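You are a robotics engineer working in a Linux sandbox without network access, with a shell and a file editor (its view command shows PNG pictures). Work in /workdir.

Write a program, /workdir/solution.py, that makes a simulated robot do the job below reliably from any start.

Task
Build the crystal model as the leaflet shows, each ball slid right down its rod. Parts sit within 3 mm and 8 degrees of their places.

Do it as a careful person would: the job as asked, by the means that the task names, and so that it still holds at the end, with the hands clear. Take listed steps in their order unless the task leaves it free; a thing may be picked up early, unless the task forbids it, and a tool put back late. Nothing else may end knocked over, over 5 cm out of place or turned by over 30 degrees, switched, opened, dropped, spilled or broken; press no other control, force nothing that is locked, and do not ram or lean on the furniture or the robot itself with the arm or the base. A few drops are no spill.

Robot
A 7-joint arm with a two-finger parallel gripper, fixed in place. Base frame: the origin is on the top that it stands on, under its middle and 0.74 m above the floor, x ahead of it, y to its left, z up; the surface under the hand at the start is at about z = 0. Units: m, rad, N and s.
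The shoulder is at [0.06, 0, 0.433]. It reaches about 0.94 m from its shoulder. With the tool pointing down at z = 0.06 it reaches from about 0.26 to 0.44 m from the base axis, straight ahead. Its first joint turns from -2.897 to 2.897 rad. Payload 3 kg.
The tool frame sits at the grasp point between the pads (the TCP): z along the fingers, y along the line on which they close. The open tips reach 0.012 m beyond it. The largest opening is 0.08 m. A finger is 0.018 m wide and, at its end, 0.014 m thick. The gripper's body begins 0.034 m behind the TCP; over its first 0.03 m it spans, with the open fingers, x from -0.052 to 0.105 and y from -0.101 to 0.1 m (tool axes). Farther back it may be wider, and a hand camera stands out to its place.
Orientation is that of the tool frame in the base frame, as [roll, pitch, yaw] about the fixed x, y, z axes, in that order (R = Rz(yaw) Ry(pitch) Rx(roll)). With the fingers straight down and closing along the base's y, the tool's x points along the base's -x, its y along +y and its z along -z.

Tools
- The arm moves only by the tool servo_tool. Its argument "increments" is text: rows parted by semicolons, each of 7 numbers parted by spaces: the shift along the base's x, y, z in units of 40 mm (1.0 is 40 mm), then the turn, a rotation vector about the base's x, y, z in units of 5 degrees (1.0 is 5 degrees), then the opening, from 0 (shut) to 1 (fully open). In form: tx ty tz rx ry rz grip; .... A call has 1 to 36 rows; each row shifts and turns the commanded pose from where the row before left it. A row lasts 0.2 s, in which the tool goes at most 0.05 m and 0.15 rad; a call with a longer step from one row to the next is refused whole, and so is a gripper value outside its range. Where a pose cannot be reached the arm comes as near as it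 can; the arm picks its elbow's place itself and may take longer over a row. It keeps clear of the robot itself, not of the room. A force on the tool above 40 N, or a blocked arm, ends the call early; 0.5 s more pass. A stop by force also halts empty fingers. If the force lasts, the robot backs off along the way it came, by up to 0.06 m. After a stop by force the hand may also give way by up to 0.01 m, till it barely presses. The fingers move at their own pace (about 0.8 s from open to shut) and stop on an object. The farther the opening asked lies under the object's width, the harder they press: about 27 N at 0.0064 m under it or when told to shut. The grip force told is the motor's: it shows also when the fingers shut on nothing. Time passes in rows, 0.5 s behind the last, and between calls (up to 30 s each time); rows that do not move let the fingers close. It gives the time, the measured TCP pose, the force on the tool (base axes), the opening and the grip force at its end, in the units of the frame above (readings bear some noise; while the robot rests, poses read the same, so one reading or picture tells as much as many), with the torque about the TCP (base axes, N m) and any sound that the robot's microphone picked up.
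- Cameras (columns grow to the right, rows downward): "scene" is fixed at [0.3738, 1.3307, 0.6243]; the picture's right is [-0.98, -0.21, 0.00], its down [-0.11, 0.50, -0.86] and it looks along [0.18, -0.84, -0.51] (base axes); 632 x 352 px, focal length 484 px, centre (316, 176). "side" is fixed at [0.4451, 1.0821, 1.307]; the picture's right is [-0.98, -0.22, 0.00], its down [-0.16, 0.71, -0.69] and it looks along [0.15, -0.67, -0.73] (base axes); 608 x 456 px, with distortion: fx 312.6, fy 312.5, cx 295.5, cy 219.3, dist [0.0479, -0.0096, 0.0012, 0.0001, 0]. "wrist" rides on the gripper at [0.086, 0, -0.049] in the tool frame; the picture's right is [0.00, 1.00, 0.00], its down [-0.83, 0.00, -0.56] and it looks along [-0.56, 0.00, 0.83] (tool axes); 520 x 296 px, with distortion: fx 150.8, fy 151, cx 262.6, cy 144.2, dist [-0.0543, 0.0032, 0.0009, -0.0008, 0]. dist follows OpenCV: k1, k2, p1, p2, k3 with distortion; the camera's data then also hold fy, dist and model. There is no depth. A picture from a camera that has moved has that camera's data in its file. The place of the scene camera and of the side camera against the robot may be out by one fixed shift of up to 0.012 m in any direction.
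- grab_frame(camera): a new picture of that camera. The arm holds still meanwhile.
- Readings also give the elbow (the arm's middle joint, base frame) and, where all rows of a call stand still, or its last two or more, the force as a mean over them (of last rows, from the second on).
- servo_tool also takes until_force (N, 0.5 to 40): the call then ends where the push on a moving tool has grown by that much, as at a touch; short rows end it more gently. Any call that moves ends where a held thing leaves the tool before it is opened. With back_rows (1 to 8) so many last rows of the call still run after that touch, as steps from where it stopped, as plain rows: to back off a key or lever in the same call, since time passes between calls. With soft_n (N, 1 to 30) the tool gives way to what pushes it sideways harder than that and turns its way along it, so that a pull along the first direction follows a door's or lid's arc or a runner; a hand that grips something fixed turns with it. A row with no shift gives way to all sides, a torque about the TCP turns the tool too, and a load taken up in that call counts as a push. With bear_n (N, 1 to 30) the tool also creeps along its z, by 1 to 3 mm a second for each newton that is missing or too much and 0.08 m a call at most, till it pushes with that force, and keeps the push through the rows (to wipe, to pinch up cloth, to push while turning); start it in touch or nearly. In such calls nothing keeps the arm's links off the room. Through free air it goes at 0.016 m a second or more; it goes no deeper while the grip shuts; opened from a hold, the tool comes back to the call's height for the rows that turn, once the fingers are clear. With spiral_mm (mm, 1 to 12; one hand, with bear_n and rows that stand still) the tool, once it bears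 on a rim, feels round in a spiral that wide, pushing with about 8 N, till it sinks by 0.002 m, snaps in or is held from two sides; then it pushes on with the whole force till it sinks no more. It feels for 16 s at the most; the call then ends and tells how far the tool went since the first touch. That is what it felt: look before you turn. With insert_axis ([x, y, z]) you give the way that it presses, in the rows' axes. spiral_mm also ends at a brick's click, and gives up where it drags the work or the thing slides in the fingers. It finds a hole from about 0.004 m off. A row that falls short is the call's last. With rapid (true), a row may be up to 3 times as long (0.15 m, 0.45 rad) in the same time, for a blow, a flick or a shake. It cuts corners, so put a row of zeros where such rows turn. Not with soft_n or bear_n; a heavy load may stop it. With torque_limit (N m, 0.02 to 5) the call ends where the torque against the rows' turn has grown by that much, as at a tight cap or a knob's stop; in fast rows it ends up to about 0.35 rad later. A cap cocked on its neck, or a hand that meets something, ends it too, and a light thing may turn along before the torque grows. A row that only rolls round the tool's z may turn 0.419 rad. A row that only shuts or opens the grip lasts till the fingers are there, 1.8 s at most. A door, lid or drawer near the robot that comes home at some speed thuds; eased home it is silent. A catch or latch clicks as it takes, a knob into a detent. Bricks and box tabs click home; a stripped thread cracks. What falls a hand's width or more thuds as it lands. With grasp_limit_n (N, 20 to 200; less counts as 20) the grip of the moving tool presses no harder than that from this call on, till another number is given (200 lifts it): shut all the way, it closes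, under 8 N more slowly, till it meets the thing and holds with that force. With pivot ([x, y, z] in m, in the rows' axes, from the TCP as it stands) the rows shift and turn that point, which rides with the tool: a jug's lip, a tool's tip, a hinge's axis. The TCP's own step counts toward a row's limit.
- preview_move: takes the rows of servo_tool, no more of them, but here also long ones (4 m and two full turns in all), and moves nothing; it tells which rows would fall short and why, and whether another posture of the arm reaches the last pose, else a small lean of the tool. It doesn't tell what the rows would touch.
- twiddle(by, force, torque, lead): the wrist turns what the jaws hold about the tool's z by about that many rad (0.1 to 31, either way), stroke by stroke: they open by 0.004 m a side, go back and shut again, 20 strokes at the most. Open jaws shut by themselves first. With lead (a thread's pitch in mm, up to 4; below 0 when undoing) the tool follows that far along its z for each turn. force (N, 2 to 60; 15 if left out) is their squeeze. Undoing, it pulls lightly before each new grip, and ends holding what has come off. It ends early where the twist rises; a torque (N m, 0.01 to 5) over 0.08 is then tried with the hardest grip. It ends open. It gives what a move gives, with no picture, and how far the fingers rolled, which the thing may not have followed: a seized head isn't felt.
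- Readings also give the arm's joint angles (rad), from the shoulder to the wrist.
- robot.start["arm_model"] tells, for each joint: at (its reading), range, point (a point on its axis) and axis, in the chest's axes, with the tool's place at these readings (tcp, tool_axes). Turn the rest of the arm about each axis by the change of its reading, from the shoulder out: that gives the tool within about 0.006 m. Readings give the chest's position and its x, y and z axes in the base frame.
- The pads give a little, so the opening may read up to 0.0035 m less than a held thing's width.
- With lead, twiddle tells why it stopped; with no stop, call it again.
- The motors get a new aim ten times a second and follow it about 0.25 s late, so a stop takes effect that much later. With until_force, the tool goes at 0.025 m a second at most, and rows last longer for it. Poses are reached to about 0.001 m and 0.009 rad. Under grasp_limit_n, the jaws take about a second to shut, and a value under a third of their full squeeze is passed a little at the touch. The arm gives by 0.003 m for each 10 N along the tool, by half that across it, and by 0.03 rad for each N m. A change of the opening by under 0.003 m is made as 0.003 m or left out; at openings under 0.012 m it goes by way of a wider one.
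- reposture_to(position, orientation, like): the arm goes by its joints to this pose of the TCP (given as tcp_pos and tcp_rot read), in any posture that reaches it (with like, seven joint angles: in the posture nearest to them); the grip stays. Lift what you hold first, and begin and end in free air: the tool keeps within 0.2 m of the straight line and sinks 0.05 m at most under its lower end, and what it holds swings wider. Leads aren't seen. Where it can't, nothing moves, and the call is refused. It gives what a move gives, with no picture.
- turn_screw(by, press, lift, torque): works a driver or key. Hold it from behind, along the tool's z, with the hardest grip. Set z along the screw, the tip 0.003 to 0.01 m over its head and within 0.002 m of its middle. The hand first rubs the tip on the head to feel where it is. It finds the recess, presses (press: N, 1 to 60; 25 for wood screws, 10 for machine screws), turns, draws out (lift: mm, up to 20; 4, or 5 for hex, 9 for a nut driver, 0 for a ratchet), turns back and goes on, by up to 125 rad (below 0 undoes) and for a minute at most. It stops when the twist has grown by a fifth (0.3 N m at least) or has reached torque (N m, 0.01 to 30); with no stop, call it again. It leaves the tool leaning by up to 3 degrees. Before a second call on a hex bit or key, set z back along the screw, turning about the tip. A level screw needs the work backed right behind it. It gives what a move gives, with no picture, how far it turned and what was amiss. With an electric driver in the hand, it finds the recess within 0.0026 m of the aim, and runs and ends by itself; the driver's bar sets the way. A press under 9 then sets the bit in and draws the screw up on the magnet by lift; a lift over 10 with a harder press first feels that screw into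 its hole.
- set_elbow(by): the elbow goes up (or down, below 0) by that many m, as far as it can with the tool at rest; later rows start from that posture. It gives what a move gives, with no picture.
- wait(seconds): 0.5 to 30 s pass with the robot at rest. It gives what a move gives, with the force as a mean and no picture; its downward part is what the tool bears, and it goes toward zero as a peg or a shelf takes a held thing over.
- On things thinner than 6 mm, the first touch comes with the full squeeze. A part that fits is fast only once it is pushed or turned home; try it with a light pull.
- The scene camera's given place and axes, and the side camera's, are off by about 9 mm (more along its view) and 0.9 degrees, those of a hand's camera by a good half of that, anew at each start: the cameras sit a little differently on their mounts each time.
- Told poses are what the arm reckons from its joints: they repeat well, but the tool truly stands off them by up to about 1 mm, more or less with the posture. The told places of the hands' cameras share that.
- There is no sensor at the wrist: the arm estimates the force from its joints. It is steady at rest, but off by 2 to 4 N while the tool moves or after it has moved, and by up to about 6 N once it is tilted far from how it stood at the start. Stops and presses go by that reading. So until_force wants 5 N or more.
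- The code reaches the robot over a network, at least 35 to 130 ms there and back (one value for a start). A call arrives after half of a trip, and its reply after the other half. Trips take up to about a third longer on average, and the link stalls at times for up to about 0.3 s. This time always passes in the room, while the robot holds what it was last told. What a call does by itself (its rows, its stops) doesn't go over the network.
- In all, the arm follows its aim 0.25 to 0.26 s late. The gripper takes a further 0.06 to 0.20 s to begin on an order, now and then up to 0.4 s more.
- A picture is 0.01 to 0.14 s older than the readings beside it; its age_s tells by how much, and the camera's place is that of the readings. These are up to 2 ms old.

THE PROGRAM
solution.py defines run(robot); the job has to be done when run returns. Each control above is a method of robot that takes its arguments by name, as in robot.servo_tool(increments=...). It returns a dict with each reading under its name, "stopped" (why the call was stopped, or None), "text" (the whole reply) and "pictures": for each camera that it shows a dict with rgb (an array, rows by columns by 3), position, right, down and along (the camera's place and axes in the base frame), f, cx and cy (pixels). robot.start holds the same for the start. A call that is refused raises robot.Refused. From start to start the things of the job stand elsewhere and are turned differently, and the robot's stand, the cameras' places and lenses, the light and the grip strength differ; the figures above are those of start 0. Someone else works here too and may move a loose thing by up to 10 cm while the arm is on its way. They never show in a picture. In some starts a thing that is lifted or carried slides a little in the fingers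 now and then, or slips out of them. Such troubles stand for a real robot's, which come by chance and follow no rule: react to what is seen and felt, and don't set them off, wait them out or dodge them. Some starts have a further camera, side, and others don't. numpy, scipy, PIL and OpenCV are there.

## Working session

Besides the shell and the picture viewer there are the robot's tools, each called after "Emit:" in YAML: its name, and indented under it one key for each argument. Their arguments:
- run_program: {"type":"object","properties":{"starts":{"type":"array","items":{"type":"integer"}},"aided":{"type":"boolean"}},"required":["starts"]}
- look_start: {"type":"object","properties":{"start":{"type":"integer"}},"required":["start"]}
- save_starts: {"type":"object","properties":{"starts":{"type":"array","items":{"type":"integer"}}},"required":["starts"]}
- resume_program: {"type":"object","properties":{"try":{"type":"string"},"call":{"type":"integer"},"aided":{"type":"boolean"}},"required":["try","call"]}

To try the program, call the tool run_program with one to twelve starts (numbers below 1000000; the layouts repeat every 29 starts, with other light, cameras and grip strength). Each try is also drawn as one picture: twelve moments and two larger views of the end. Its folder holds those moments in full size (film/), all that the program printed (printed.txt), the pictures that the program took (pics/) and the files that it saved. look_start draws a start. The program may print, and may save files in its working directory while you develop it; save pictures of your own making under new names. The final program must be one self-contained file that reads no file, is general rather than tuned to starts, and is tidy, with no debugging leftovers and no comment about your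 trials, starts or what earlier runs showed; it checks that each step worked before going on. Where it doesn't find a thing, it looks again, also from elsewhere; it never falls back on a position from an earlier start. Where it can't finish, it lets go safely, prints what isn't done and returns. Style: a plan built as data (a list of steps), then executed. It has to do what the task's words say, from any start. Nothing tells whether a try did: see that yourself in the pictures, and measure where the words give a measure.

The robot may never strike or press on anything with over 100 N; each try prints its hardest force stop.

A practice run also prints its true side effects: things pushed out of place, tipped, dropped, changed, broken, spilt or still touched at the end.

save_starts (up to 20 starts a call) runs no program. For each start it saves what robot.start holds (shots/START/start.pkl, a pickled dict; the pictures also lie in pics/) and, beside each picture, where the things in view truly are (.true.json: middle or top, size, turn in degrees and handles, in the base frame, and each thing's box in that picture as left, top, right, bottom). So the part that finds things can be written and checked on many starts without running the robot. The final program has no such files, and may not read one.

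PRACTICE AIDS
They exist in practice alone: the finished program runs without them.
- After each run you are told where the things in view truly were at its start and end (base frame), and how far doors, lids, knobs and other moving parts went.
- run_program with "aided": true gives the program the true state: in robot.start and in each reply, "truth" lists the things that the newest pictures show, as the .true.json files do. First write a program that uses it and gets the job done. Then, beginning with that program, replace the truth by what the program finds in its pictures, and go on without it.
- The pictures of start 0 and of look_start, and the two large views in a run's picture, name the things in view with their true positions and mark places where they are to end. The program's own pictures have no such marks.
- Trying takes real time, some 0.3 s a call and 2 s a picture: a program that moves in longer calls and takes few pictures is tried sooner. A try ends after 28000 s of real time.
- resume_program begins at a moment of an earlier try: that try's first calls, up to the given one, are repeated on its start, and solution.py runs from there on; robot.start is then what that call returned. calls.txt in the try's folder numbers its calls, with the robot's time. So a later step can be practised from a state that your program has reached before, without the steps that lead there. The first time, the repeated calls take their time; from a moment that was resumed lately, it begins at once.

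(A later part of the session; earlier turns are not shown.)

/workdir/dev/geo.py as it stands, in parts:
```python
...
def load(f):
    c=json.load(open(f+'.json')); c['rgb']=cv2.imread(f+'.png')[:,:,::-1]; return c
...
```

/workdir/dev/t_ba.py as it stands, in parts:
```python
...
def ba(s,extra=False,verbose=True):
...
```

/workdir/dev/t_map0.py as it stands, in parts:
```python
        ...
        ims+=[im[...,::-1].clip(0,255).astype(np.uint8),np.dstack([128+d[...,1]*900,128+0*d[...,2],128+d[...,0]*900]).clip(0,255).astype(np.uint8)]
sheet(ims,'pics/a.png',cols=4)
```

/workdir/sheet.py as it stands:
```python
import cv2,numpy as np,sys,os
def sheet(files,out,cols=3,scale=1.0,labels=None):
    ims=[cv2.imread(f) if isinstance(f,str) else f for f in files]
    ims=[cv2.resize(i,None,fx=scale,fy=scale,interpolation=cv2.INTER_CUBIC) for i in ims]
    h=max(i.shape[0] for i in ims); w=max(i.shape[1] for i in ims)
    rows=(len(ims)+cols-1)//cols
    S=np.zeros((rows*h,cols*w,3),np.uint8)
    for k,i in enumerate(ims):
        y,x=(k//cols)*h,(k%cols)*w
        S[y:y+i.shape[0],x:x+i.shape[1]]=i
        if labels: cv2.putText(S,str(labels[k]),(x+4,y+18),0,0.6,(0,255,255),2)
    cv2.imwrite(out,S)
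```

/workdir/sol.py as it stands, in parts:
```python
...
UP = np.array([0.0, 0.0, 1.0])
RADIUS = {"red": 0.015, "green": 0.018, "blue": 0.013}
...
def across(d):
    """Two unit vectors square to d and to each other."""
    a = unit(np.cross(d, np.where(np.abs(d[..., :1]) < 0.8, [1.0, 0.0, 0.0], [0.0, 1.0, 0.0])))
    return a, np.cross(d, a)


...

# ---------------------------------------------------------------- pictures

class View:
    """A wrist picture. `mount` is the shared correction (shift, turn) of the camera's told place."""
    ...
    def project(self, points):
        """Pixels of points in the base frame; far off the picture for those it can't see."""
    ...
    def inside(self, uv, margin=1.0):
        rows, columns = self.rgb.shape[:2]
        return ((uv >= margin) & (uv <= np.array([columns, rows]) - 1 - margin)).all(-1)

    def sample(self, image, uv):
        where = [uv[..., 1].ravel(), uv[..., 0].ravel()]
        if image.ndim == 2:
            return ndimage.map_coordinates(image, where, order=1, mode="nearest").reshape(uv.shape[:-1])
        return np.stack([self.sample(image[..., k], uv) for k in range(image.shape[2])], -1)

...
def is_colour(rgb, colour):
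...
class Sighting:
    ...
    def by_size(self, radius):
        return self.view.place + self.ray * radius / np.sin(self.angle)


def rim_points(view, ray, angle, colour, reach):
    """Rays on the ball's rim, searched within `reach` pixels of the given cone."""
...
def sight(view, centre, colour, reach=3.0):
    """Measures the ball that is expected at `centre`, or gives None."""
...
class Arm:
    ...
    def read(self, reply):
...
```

```bash
cd /workdir
cat > dev/t_bias.py <<'E'
import sys,pickle;sys.path.insert(0,'.');sys.path.insert(0,'dev')
from sol import *
from t_ba import ba
for s in (0,2,13,24,9,23):
    L,V,C,B=ba(s,verbose=False)
    rows=[]
    for v in V:
        for c,(k,_) in zip(C,B):
            g=sight(v,c,k)
            if g and g.support>0.7:
                a=np.arcsin(RADIUS[k]/np.linalg.norm(c-v.place));rows.append((list(RADIUS).index(k),a*v.f,(g.angle-a)*v.f,np.degrees(np.arccos(g.axis[2]))))
    r=np.array(rows)
    print(s,[(k,lo,'%.2f±%.2f'%(x[:,2].mean(),x[:,2].std()),len(x)) for k in (0,1) for lo,hi in((0,6),(6,8),(8,10),(10,20)) for x in [r[(r[:,0]==k)&(r[:,1]>lo)&(r[:,1]<=hi)]] if len(x)], 'off-axis',[ '%.2f'%r[(r[:,3]>lo)&(r[:,3]<=lo+20),2].mean() for lo in (0,20,40)])
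    if s==0: mount=V[0].mount.copy()
L=pickle.load(open('runs/006_start0/log.pkl','rb'))
np.set_printoptions(precision=2,suppress=True)
for i,l in enumerate(L[:9]):
    v=View(l['r']['pictures']['wrist'],mount);p=np.array(l['arm']['tcp_pos']);R=Rotation.from_euler('xyz',l['arm']['tcp_rot']).as_matrix()
    g=sight(v,p-(0.03*UP if i==0 else 0),'red',6)
    if g:
        c=v.place+g.ray*0.015/np.sin(g.angle+0.2/v.f);print(i,'%.2f %.2f'%(g.angle*v.f,g.support),(c-p)@R*1000,c*1000,((v.told_place-p)@R*1000))
E
python dev/t_bias.py
```

```text
0 [(0, 0, '-0.22±0.13', 37), (0, 6, '-0.25±0.05', 19), (1, 0, '-0.36±0.23', 19), (1, 6, '-0.22±0.04', 12), (1, 8, '-0.25±0.04', 23)] off-axis ['-0.29', '-0.26', '-0.24']
2 [(0, 0, '-0.19±0.10', 37), (0, 6, '-0.21±0.04', 15), (1, 0, '-0.24±0.23', 28), (1, 6, '-0.21±0.04', 13), (1, 8, '-0.22±0.04', 21)] off-axis ['-0.23', '-0.20', '-0.26']
13 [(0, 0, '-0.21±0.24', 39), (0, 6, '-0.27±0.07', 14), (0, 8, '-0.27±0.00', 1), (1, 0, '-0.36±0.33', 23), (1, 6, '-0.24±0.03', 11), (1, 8, '-0.25±0.05', 20)] off-axis ['-0.29', '-0.29', '-0.21']
24 [(0, 0, '-0.12±0.08', 37), (0, 6, '-0.16±0.02', 15), (0, 8, '-0.12±0.00', 1), (1, 0, '-0.10±0.10', 24), (1, 6, '-0.16±0.04', 12), (1, 8, '-0.19±0.03', 21)] off-axis ['-0.15', '-0.16', '-0.11']
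9 [(0, 0, '-0.25±0.15', 33), (0, 6, '-0.29±0.05', 20), (0, 8, '-0.26±0.02', 2), (1, 0, '-0.14±0.07', 19), (1, 6, '-0.19±0.04', 8), (1, 8, '-0.26±0.06', 21)] off-axis ['-0.29', '-0.25', '-0.22']
23 [(0, 0, '-0.30±0.11', 35), (0, 6, '-0.35±0.05', 15), (1, 0, '-0.39±0.32', 27), (1, 6, '-0.30±0.03', 10), (1, 8, '-0.38±0.05', 17)] off-axis ['-0.41', '-0.38', '-0.29']
0 18.98 1.00 [-9.79  0.14 31.39] [423.49 673.51  18.94] [ 85.58   0.99 -48.55]
1 23.54 0.91 [-1.63 -1.24  3.12] [423.47 673.49  19.77] [ 85.46   0.55 -48.6 ]
2 23.63 0.50 [-1.13  0.82  3.28] [425.3  673.49  19.74] [ 85.56   0.6  -48.43]
3 23.95 0.72 [0.23 1.03 2.5 ] [425.67 674.95  47.65] [ 85.6    0.7  -48.98]
4 24.14 0.80 [1.27 1.17 2.58] [561.53 415.84 224.73] [ 86.     0.83 -48.58]
5 24.15 0.83 [1.33 1.08 2.55] [561.13 415.54 193.78] [ 86.02   0.61 -48.58]
6 24.12 0.83 [1.1  1.34 2.33] [561.31 415.36 185.34] [ 86.06   0.91 -48.57]
7 24.09 0.84 [0.83 1.54 2.52] [562.24 414.99 186.18] [ 85.95   1.38 -48.34]
8 24.08 0.86 [1.07 1.25 2.37] [565.36 415.54 187.8 ] [ 86.31   0.9  -48.32]
```

```bash
cd /workdir; python - <<'E'
import sys,pickle,glob;sys.path.insert(0,'dev')
from sol import *
np.set_printoptions(precision=2,suppress=True,linewidth=150)
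for f in sorted(glob.glob('shots/*/start.pkl'))[:29:5]:
    s=pickle.load(open(f,'rb'));v=View(s['pictures']['wrist'],np.zeros(6));R=Rotation.from_euler('xyz',s['tcp_rot']).as_matrix()
    print((v.place-s['tcp_pos'])@R*1000,np.degrees(Rotation.from_matrix(R.T@v.axes).as_euler('xyz')),s['pictures']['wrist'].get('age_s'))
L=pickle.load(open('runs/006_start0/log.pkl','rb'))
ims=[]
for i,l in enumerate(L[:9]):
    v=View(l['r']['pictures']['wrist'],np.zeros(6));p=np.array(l['arm']['tcp_pos'])
    g=sight(v,p-(0.03*UP if i==0 else 0),'red',6)
    print(i,'%.2f %.2f'%(g.angle*v.f,g.support),g.axis[:2]/g.axis[2]*v.f)
    if i in(1,2,3,4):
        rim=rim_points(v,g.ray,g.angle,'red',1.5);uv=v.project(v.place+rim)
        im=cv2.resize(np.clip(v.rgb[175:265,220:310,::-1]*1.5,0,255).astype(np.uint8),None,fx=8,fy=8,interpolation=cv2.INTER_CUBIC)
        miss=(np.arccos(rim@g.ray)-g.angle)*v.f
        for (u,w),m in zip(uv,miss): 
            q=(int((u-220+.5)*8),int((w-175+.5)*8));cv2.circle(im,q,2,(0,255,0),-1);cv2.putText(im,'%d'%round(m*10),(q[0]+4,q[1]),0,0.4,(0,255,255))
        ims.append(im)
from sheet import sheet
sheet(ims,'pics/a.png',cols=2)
E
```

```text
[ 85.2   -0.27 -48.6 ] [-34.24  -0.05  90.1 ] 0.041
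[ 85.1   -0.29 -48.3 ] [-34.19  -0.02  90.07] 0.043
[ 87.    -0.83 -48.7 ] [-34.14   0.01  90.06] 0.035
[ 85.7   -1.22 -48.6 ] [-34.23   0.02  89.99] 0.037
[ 87.1   -0.44 -48.6 ] [-34.28  -0.01  89.97] 0.033
[ 86.    -0.83 -48.5 ] [-34.27  -0.04  89.91] 0.055
0 18.98 1.00 [ 1.44 45.68]
1 23.55 0.89 [-0.43 77.13]
2 23.64 0.53 [ 3.29 76.49]
3 23.96 0.70 [ 3.18 76.08]
4 24.16 0.78 [ 3.5  75.85]
5 24.15 0.83 [ 3.59 75.86]
6 24.12 0.81 [ 3.41 76.43]
7 24.09 0.80 [ 3.39 76.65]
8 24.09 0.86 [ 3.46 77.09]
```

View /workdir/pics/a.png

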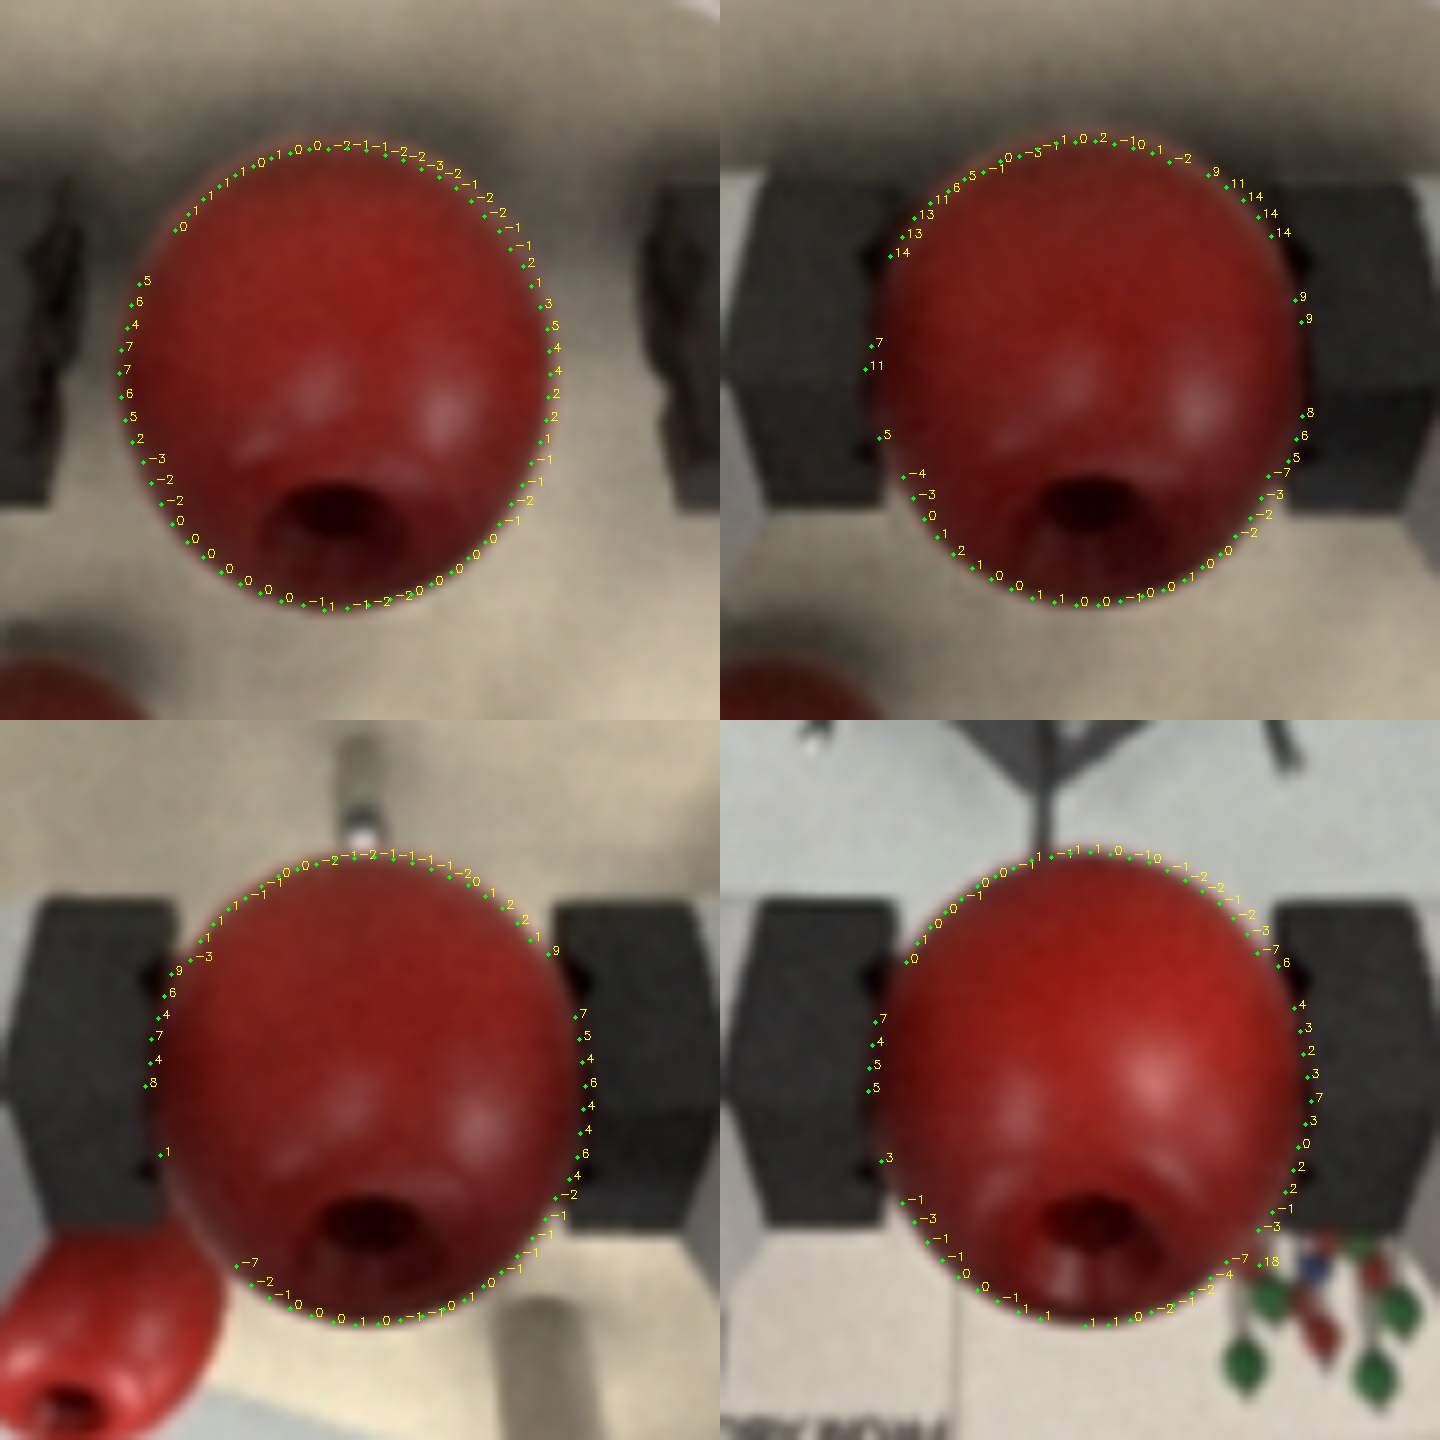

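```bash
cd /workdir; cat > dev/t_rim.py <<'E'
import sys,pickle;sys.path.insert(0,'.');sys.path.insert(0,'dev')
import sol
from sol import *
from t_ba import ba
np.set_printoptions(precision=2,suppress=True,linewidth=170)
def make(gamma,mode,lo,hi):
  def rim(view, ray, angle, colour, reach):
    a, b = across(ray)
    around = np.linspace(0, 2 * np.pi, 64, endpoint=False)[:, None]
    outward = np.cos(around) * a + np.sin(around) * b
    steps = np.arange(-reach - 2.5, reach + 2.51, 0.25)
    angles = angle + steps / view.f
    rays = np.cos(angles)[None, :, None] * ray + np.sin(angles)[None, :, None] * outward[:, None]
    uv = view.project(view.place + rays)
    profiles = view.sample(view.rgb, uv)
    if getattr(view,'g',None)!=gamma: view.g=gamma;view.lin=cv2.GaussianBlur((view.raw/255)**gamma,(0,0),0.5)
    lin=view.sample(view.lin,uv)
    coloured = is_colour(profiles, colour)
    found = []
    for k in np.flatnonzero(view.inside(uv).all(1)):
        ends = np.flatnonzero(coloured[k, :-1] & ~coloured[k, 1:])
        ends = ends[(ends >= 7) & (ends < len(steps) - 10)]
        if not len(ends): continue
        end = ends[np.argmin(np.abs(steps[ends]))]
        inner, outer = profiles[k, end - 7:end - 3].mean(0), profiles[k, end + 7:end + 11].mean(0)
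        step = outer - inner
        if step @ step < 25 ** 2 or not is_colour(inner, colour) or is_colour(outer, colour): continue
        P=lin[k]
        inner, outer = P[end - 7:end - 3].mean(0), P[end + 7:end + 11].mean(0)
        step=outer-inner
        if mode=='rgb': w=step
        elif mode=='chroma': w=inner-inner.mean()
        elif mode=='orth': w=inner-outer*(inner@outer)/(outer@outer)
        if mode=='grad':
            g=np.linalg.norm(np.diff(P[end-5:end+11],axis=0),axis=1);g=np.maximum(g-0.6*g.max(),0);edge=angle+(g@steps[end-5:end+10]/g.sum()+0.125)/view.f
        else:
            share = np.clip(((P[end - 5:end + 9] - inner) @ w / (step @ w)-lo)/(hi-lo), 0, 1)
            edge = angle + (steps[end + 8] + 0.125 - 0.25 * share.sum()) / view.f
        found.append(np.cos(edge) * ray + np.sin(edge) * outward[k])
    return np.array(found)
  return rim
D={}
for s in (0,24,23):
    L,V,C,B=ba(s,verbose=False)
    for v,l in zip(V,L): v.raw=l['r']['pictures']['wrist']['rgb'].astype(np.float32)
    D[s]=V,C,B
L=pickle.load(open('runs/006_start0/log.pkl','rb'))
H=[]
for l in L[:6]:
    v=View(l['r']['pictures']['wrist'],np.zeros(6));v.raw=l['r']['pictures']['wrist']['rgb'].astype(np.float32);H.append((v,np.array(l['arm']['tcp_pos'])))
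for gamma in (1.0,2.2):
  for mode,lo,hi in (('rgb',0,1),('rgb',.4,.6),('chroma',0,1),('chroma',0.4,0.6),('chroma',0.6,0.8),('orth',0,1),('grad',0,1)):
    f=sol.rim_points=make(gamma,mode,lo,hi);out=[]
    for s,(V,C,B) in D.items():
        r=[]
        for v in V[3:]:
            for c,(k,_) in zip(C,B):
                a=np.arcsin(RADIUS[k]/np.linalg.norm(c-v.place))
                if a*v.f<6 or k=='blue': continue
                g=sight(v,c,k)
                if g and g.support>0.7: r.append((g.angle-a)*v.f)
        out.append('%.2f±%.2f'%(np.mean(r),np.std(r)))
    sz=[];sd=[]
    for i,(v,p) in enumerate(H):
        g=sight(v,p-(0.03*UP if i==0 else 0),'red',6);rim=f(v,g.ray,g.angle,'red',1.5);m=(np.arccos(rim@g.ray)-g.angle)*v.f
        sz.append(g.angle*v.f);sd.append(np.percentile(np.abs(m),80))
    print(gamma,mode,lo,hi,out,np.array(sz),np.array(sd))
E
python dev/t_rim.py
```

```text
1.0 rgb 0 1 ['-0.25±0.04', '-0.17±0.03', '-0.35±0.06'] [18.98 23.55 23.64 23.96 24.16 24.15] [0.11 0.27 0.91 0.42 0.34 0.34]
1.0 rgb 0.4 0.6 ['-0.25±0.04', '-0.18±0.03', '-0.34±0.05'] [19.03 23.62 24.43 24.06 24.19 24.19] [0.11 0.25 1.34 0.37 0.36 0.24]
1.0 chroma 0 1 ['-0.48±0.06', '-0.41±0.21', '-0.60±0.08'] [18.82 23.45 23.59 23.54 23.67 23.76] [0.23 0.32 0.68 0.64 0.66 0.45]
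1.0 chroma 0.4 0.6 ['-0.49±0.07', '-0.42±0.21', '-0.61±0.08'] [18.86 23.55 23.76 23.59 23.71 23.82] [0.19 0.3  0.59 0.59 0.46 0.37]
1.0 chroma 0.6 0.8 ['0.03±0.05', '0.06±0.29', '-0.07±0.07'] [19.42 24.07 24.19 24.12 24.26 24.36] [0.17 0.31 0.69 0.62 0.45 0.33]
1.0 orth 0 1 ['-0.46±0.06', '-0.39±0.21', '-0.58±0.09'] [18.87 23.48 23.66 23.71 23.74 23.84] [0.17 0.28 0.48 0.45 0.54 0.49]
1.0 grad 0 1 ['-0.24±0.04', '-0.18±0.05', '-0.33±0.05'] [19.16 23.95 24.59 24.27 24.33 24.35] [0.12 0.29 0.77 0.37 0.43 0.28]
2.2 rgb 0 1 ['-0.08±0.04', '-0.04±0.04', '-0.17±0.06'] [19.19 23.81 24.34 24.12 24.28 24.27] [0.09 0.32 0.84 0.15 0.17 0.19]
2.2 rgb 0.4 0.6 ['-0.07±0.04', '-0.04±0.04', '-0.14±0.05'] [19.25 23.92 24.38 24.19 24.34 24.31] [0.1  0.3  0.76 0.21 0.21 0.22]
2.2 chroma 0 1 ['-0.37±0.14', '-0.32±0.18', '-0.53±0.12'] [18.8  23.87 24.1  24.16 24.08 24.08] [0.51 0.31 0.37 1.07 0.35 0.33]
2.2 chroma 0.4 0.6 ['-0.30±0.25', '-0.29±0.34', '-0.47±0.29'] [18.92 23.96 24.18 23.78 24.14 24.15] [0.84 0.37 0.3  0.83 0.34 0.37]
2.2 chroma 0.6 0.8 ['0.42±0.08', '0.54±0.19', '0.25±0.08'] [19.99 24.28 24.43 24.51 24.55 24.57] [1.18 0.5  0.37 0.76 0.29 0.25]
2.2 orth 0 1 ['-0.25±0.07', '-0.22±0.23', '-0.38±0.10'] [19.22 23.91 24.03 24.18 24.07 24.09] [0.16 0.32 0.41 0.25 0.25 0.27]
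2.2 grad 0 1 ['-0.03±0.05', '-0.02±0.04', '-0.06±0.04'] [19.44 24.42 24.53 24.4  24.52 24.49] [0.15 0.29 0.39 0.33 0.29 0.27]
```

```bash
cd /workdir; python - <<'E'
s=open('dev/t_rim.py').read()
s=s.replace("if getattr(view,'g',None)!=gamma: view.g=gamma;view.lin=cv2.GaussianBlur((view.raw/255)**gamma,(0,0),0.5)","if getattr(view,'g',None)!=(gamma,hi): view.g=(gamma,hi);view.lin=cv2.GaussianBlur((view.raw/255)**gamma,(0,0),hi)")
s=s.replace("lin=view.sample(view.lin,uv)","lin=view.sample(view.lin,uv) if mode=='grad' else np.stack([ndimage.map_coordinates(view.lin[...,c],[uv[...,1],uv[...,0]],order=3) for c in range(3)],-1)")
s=s.replace("if mode=='grad':","if mode[:4]=='grad':").replace("g-0.6*g.max()","g-lo*g.max()")
s=s.replace("for gamma in (1.0,2.2):","for gamma in (2.2,):").replace("(('rgb',0,1),('rgb',.4,.6),('chroma',0,1),('chroma',0.4,0.6),('chroma',0.6,0.8),('orth',0,1),('grad',0,1))","(('grad',.6,.5),('grad',.4,.5),('grad',.25,.5),('grad',.6,.8),('grad',.4,.8),('grad3',.6,.5),('grad3',.4,.5))")
s=s.replace("sz.append(","i<2 and print('   ',g.by_size(0.015)*1000,end='');sz.append(")
open('dev/t_rim2.py','w').write(s)
E
python dev/t_rim2.py
```

```text
    [426.06 675.4   26.58]    [426.15 676.52  27.69]2.2 grad 0.6 0.5 ['-0.03±0.05', '-0.02±0.04', '-0.06±0.04'] [19.44 24.42 24.53 24.4  24.52 24.49] [0.15 0.29 0.39 0.33 0.29 0.27]
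    [426.06 675.46  26.61]    [426.01 676.11  27.44]2.2 grad 0.4 0.5 ['-0.03±0.05', '-0.03±0.03', '-0.06±0.04'] [19.45 24.29 24.48 24.37 24.49 24.46] [0.15 0.27 0.38 0.25 0.28 0.2 ]
    [426.   675.29  26.4 ]    [425.92 675.79  27.21]2.2 grad 0.25 0.5 ['-0.04±0.04', '-0.03±0.04', '-0.07±0.04'] [19.41 24.18 24.4  24.34 24.46 24.44] [0.13 0.23 0.36 0.2  0.25 0.16]
    [426.06 675.44  26.55]    [426.1  676.37  27.55]2.2 grad 0.6 0.8 ['-0.03±0.05', '-0.04±0.03', '-0.05±0.04'] [19.44 24.36 24.5  24.36 24.46 24.43] [0.14 0.27 0.39 0.3  0.38 0.23]
    [426.01 675.31  26.38]    [425.94 675.84  27.21]2.2 grad 0.4 0.8 ['-0.03±0.05', '-0.04±0.03', '-0.06±0.05'] [19.41 24.19 24.43 24.3  24.43 24.41] [0.11 0.27 0.51 0.25 0.37 0.32]
    [426.07 675.44  26.63]    [426.16 676.59  27.74]2.2 grad3 0.6 0.5 ['-0.03±0.04', '-0.03±0.03', '-0.06±0.03'] [19.45 24.44 24.53 24.41 24.51 24.5 ] [0.13 0.27 0.39 0.25 0.28 0.3 ]
    [426.07 675.46  26.63]    [426.06 676.28  27.55]2.2 grad3 0.4 0.5 ['-0.03±0.05', '-0.02±0.04', '-0.06±0.04'] [19.46 24.34 24.49 24.39 24.5  24.48] [0.12 0.19 0.4  0.23 0.29 0.24]
```

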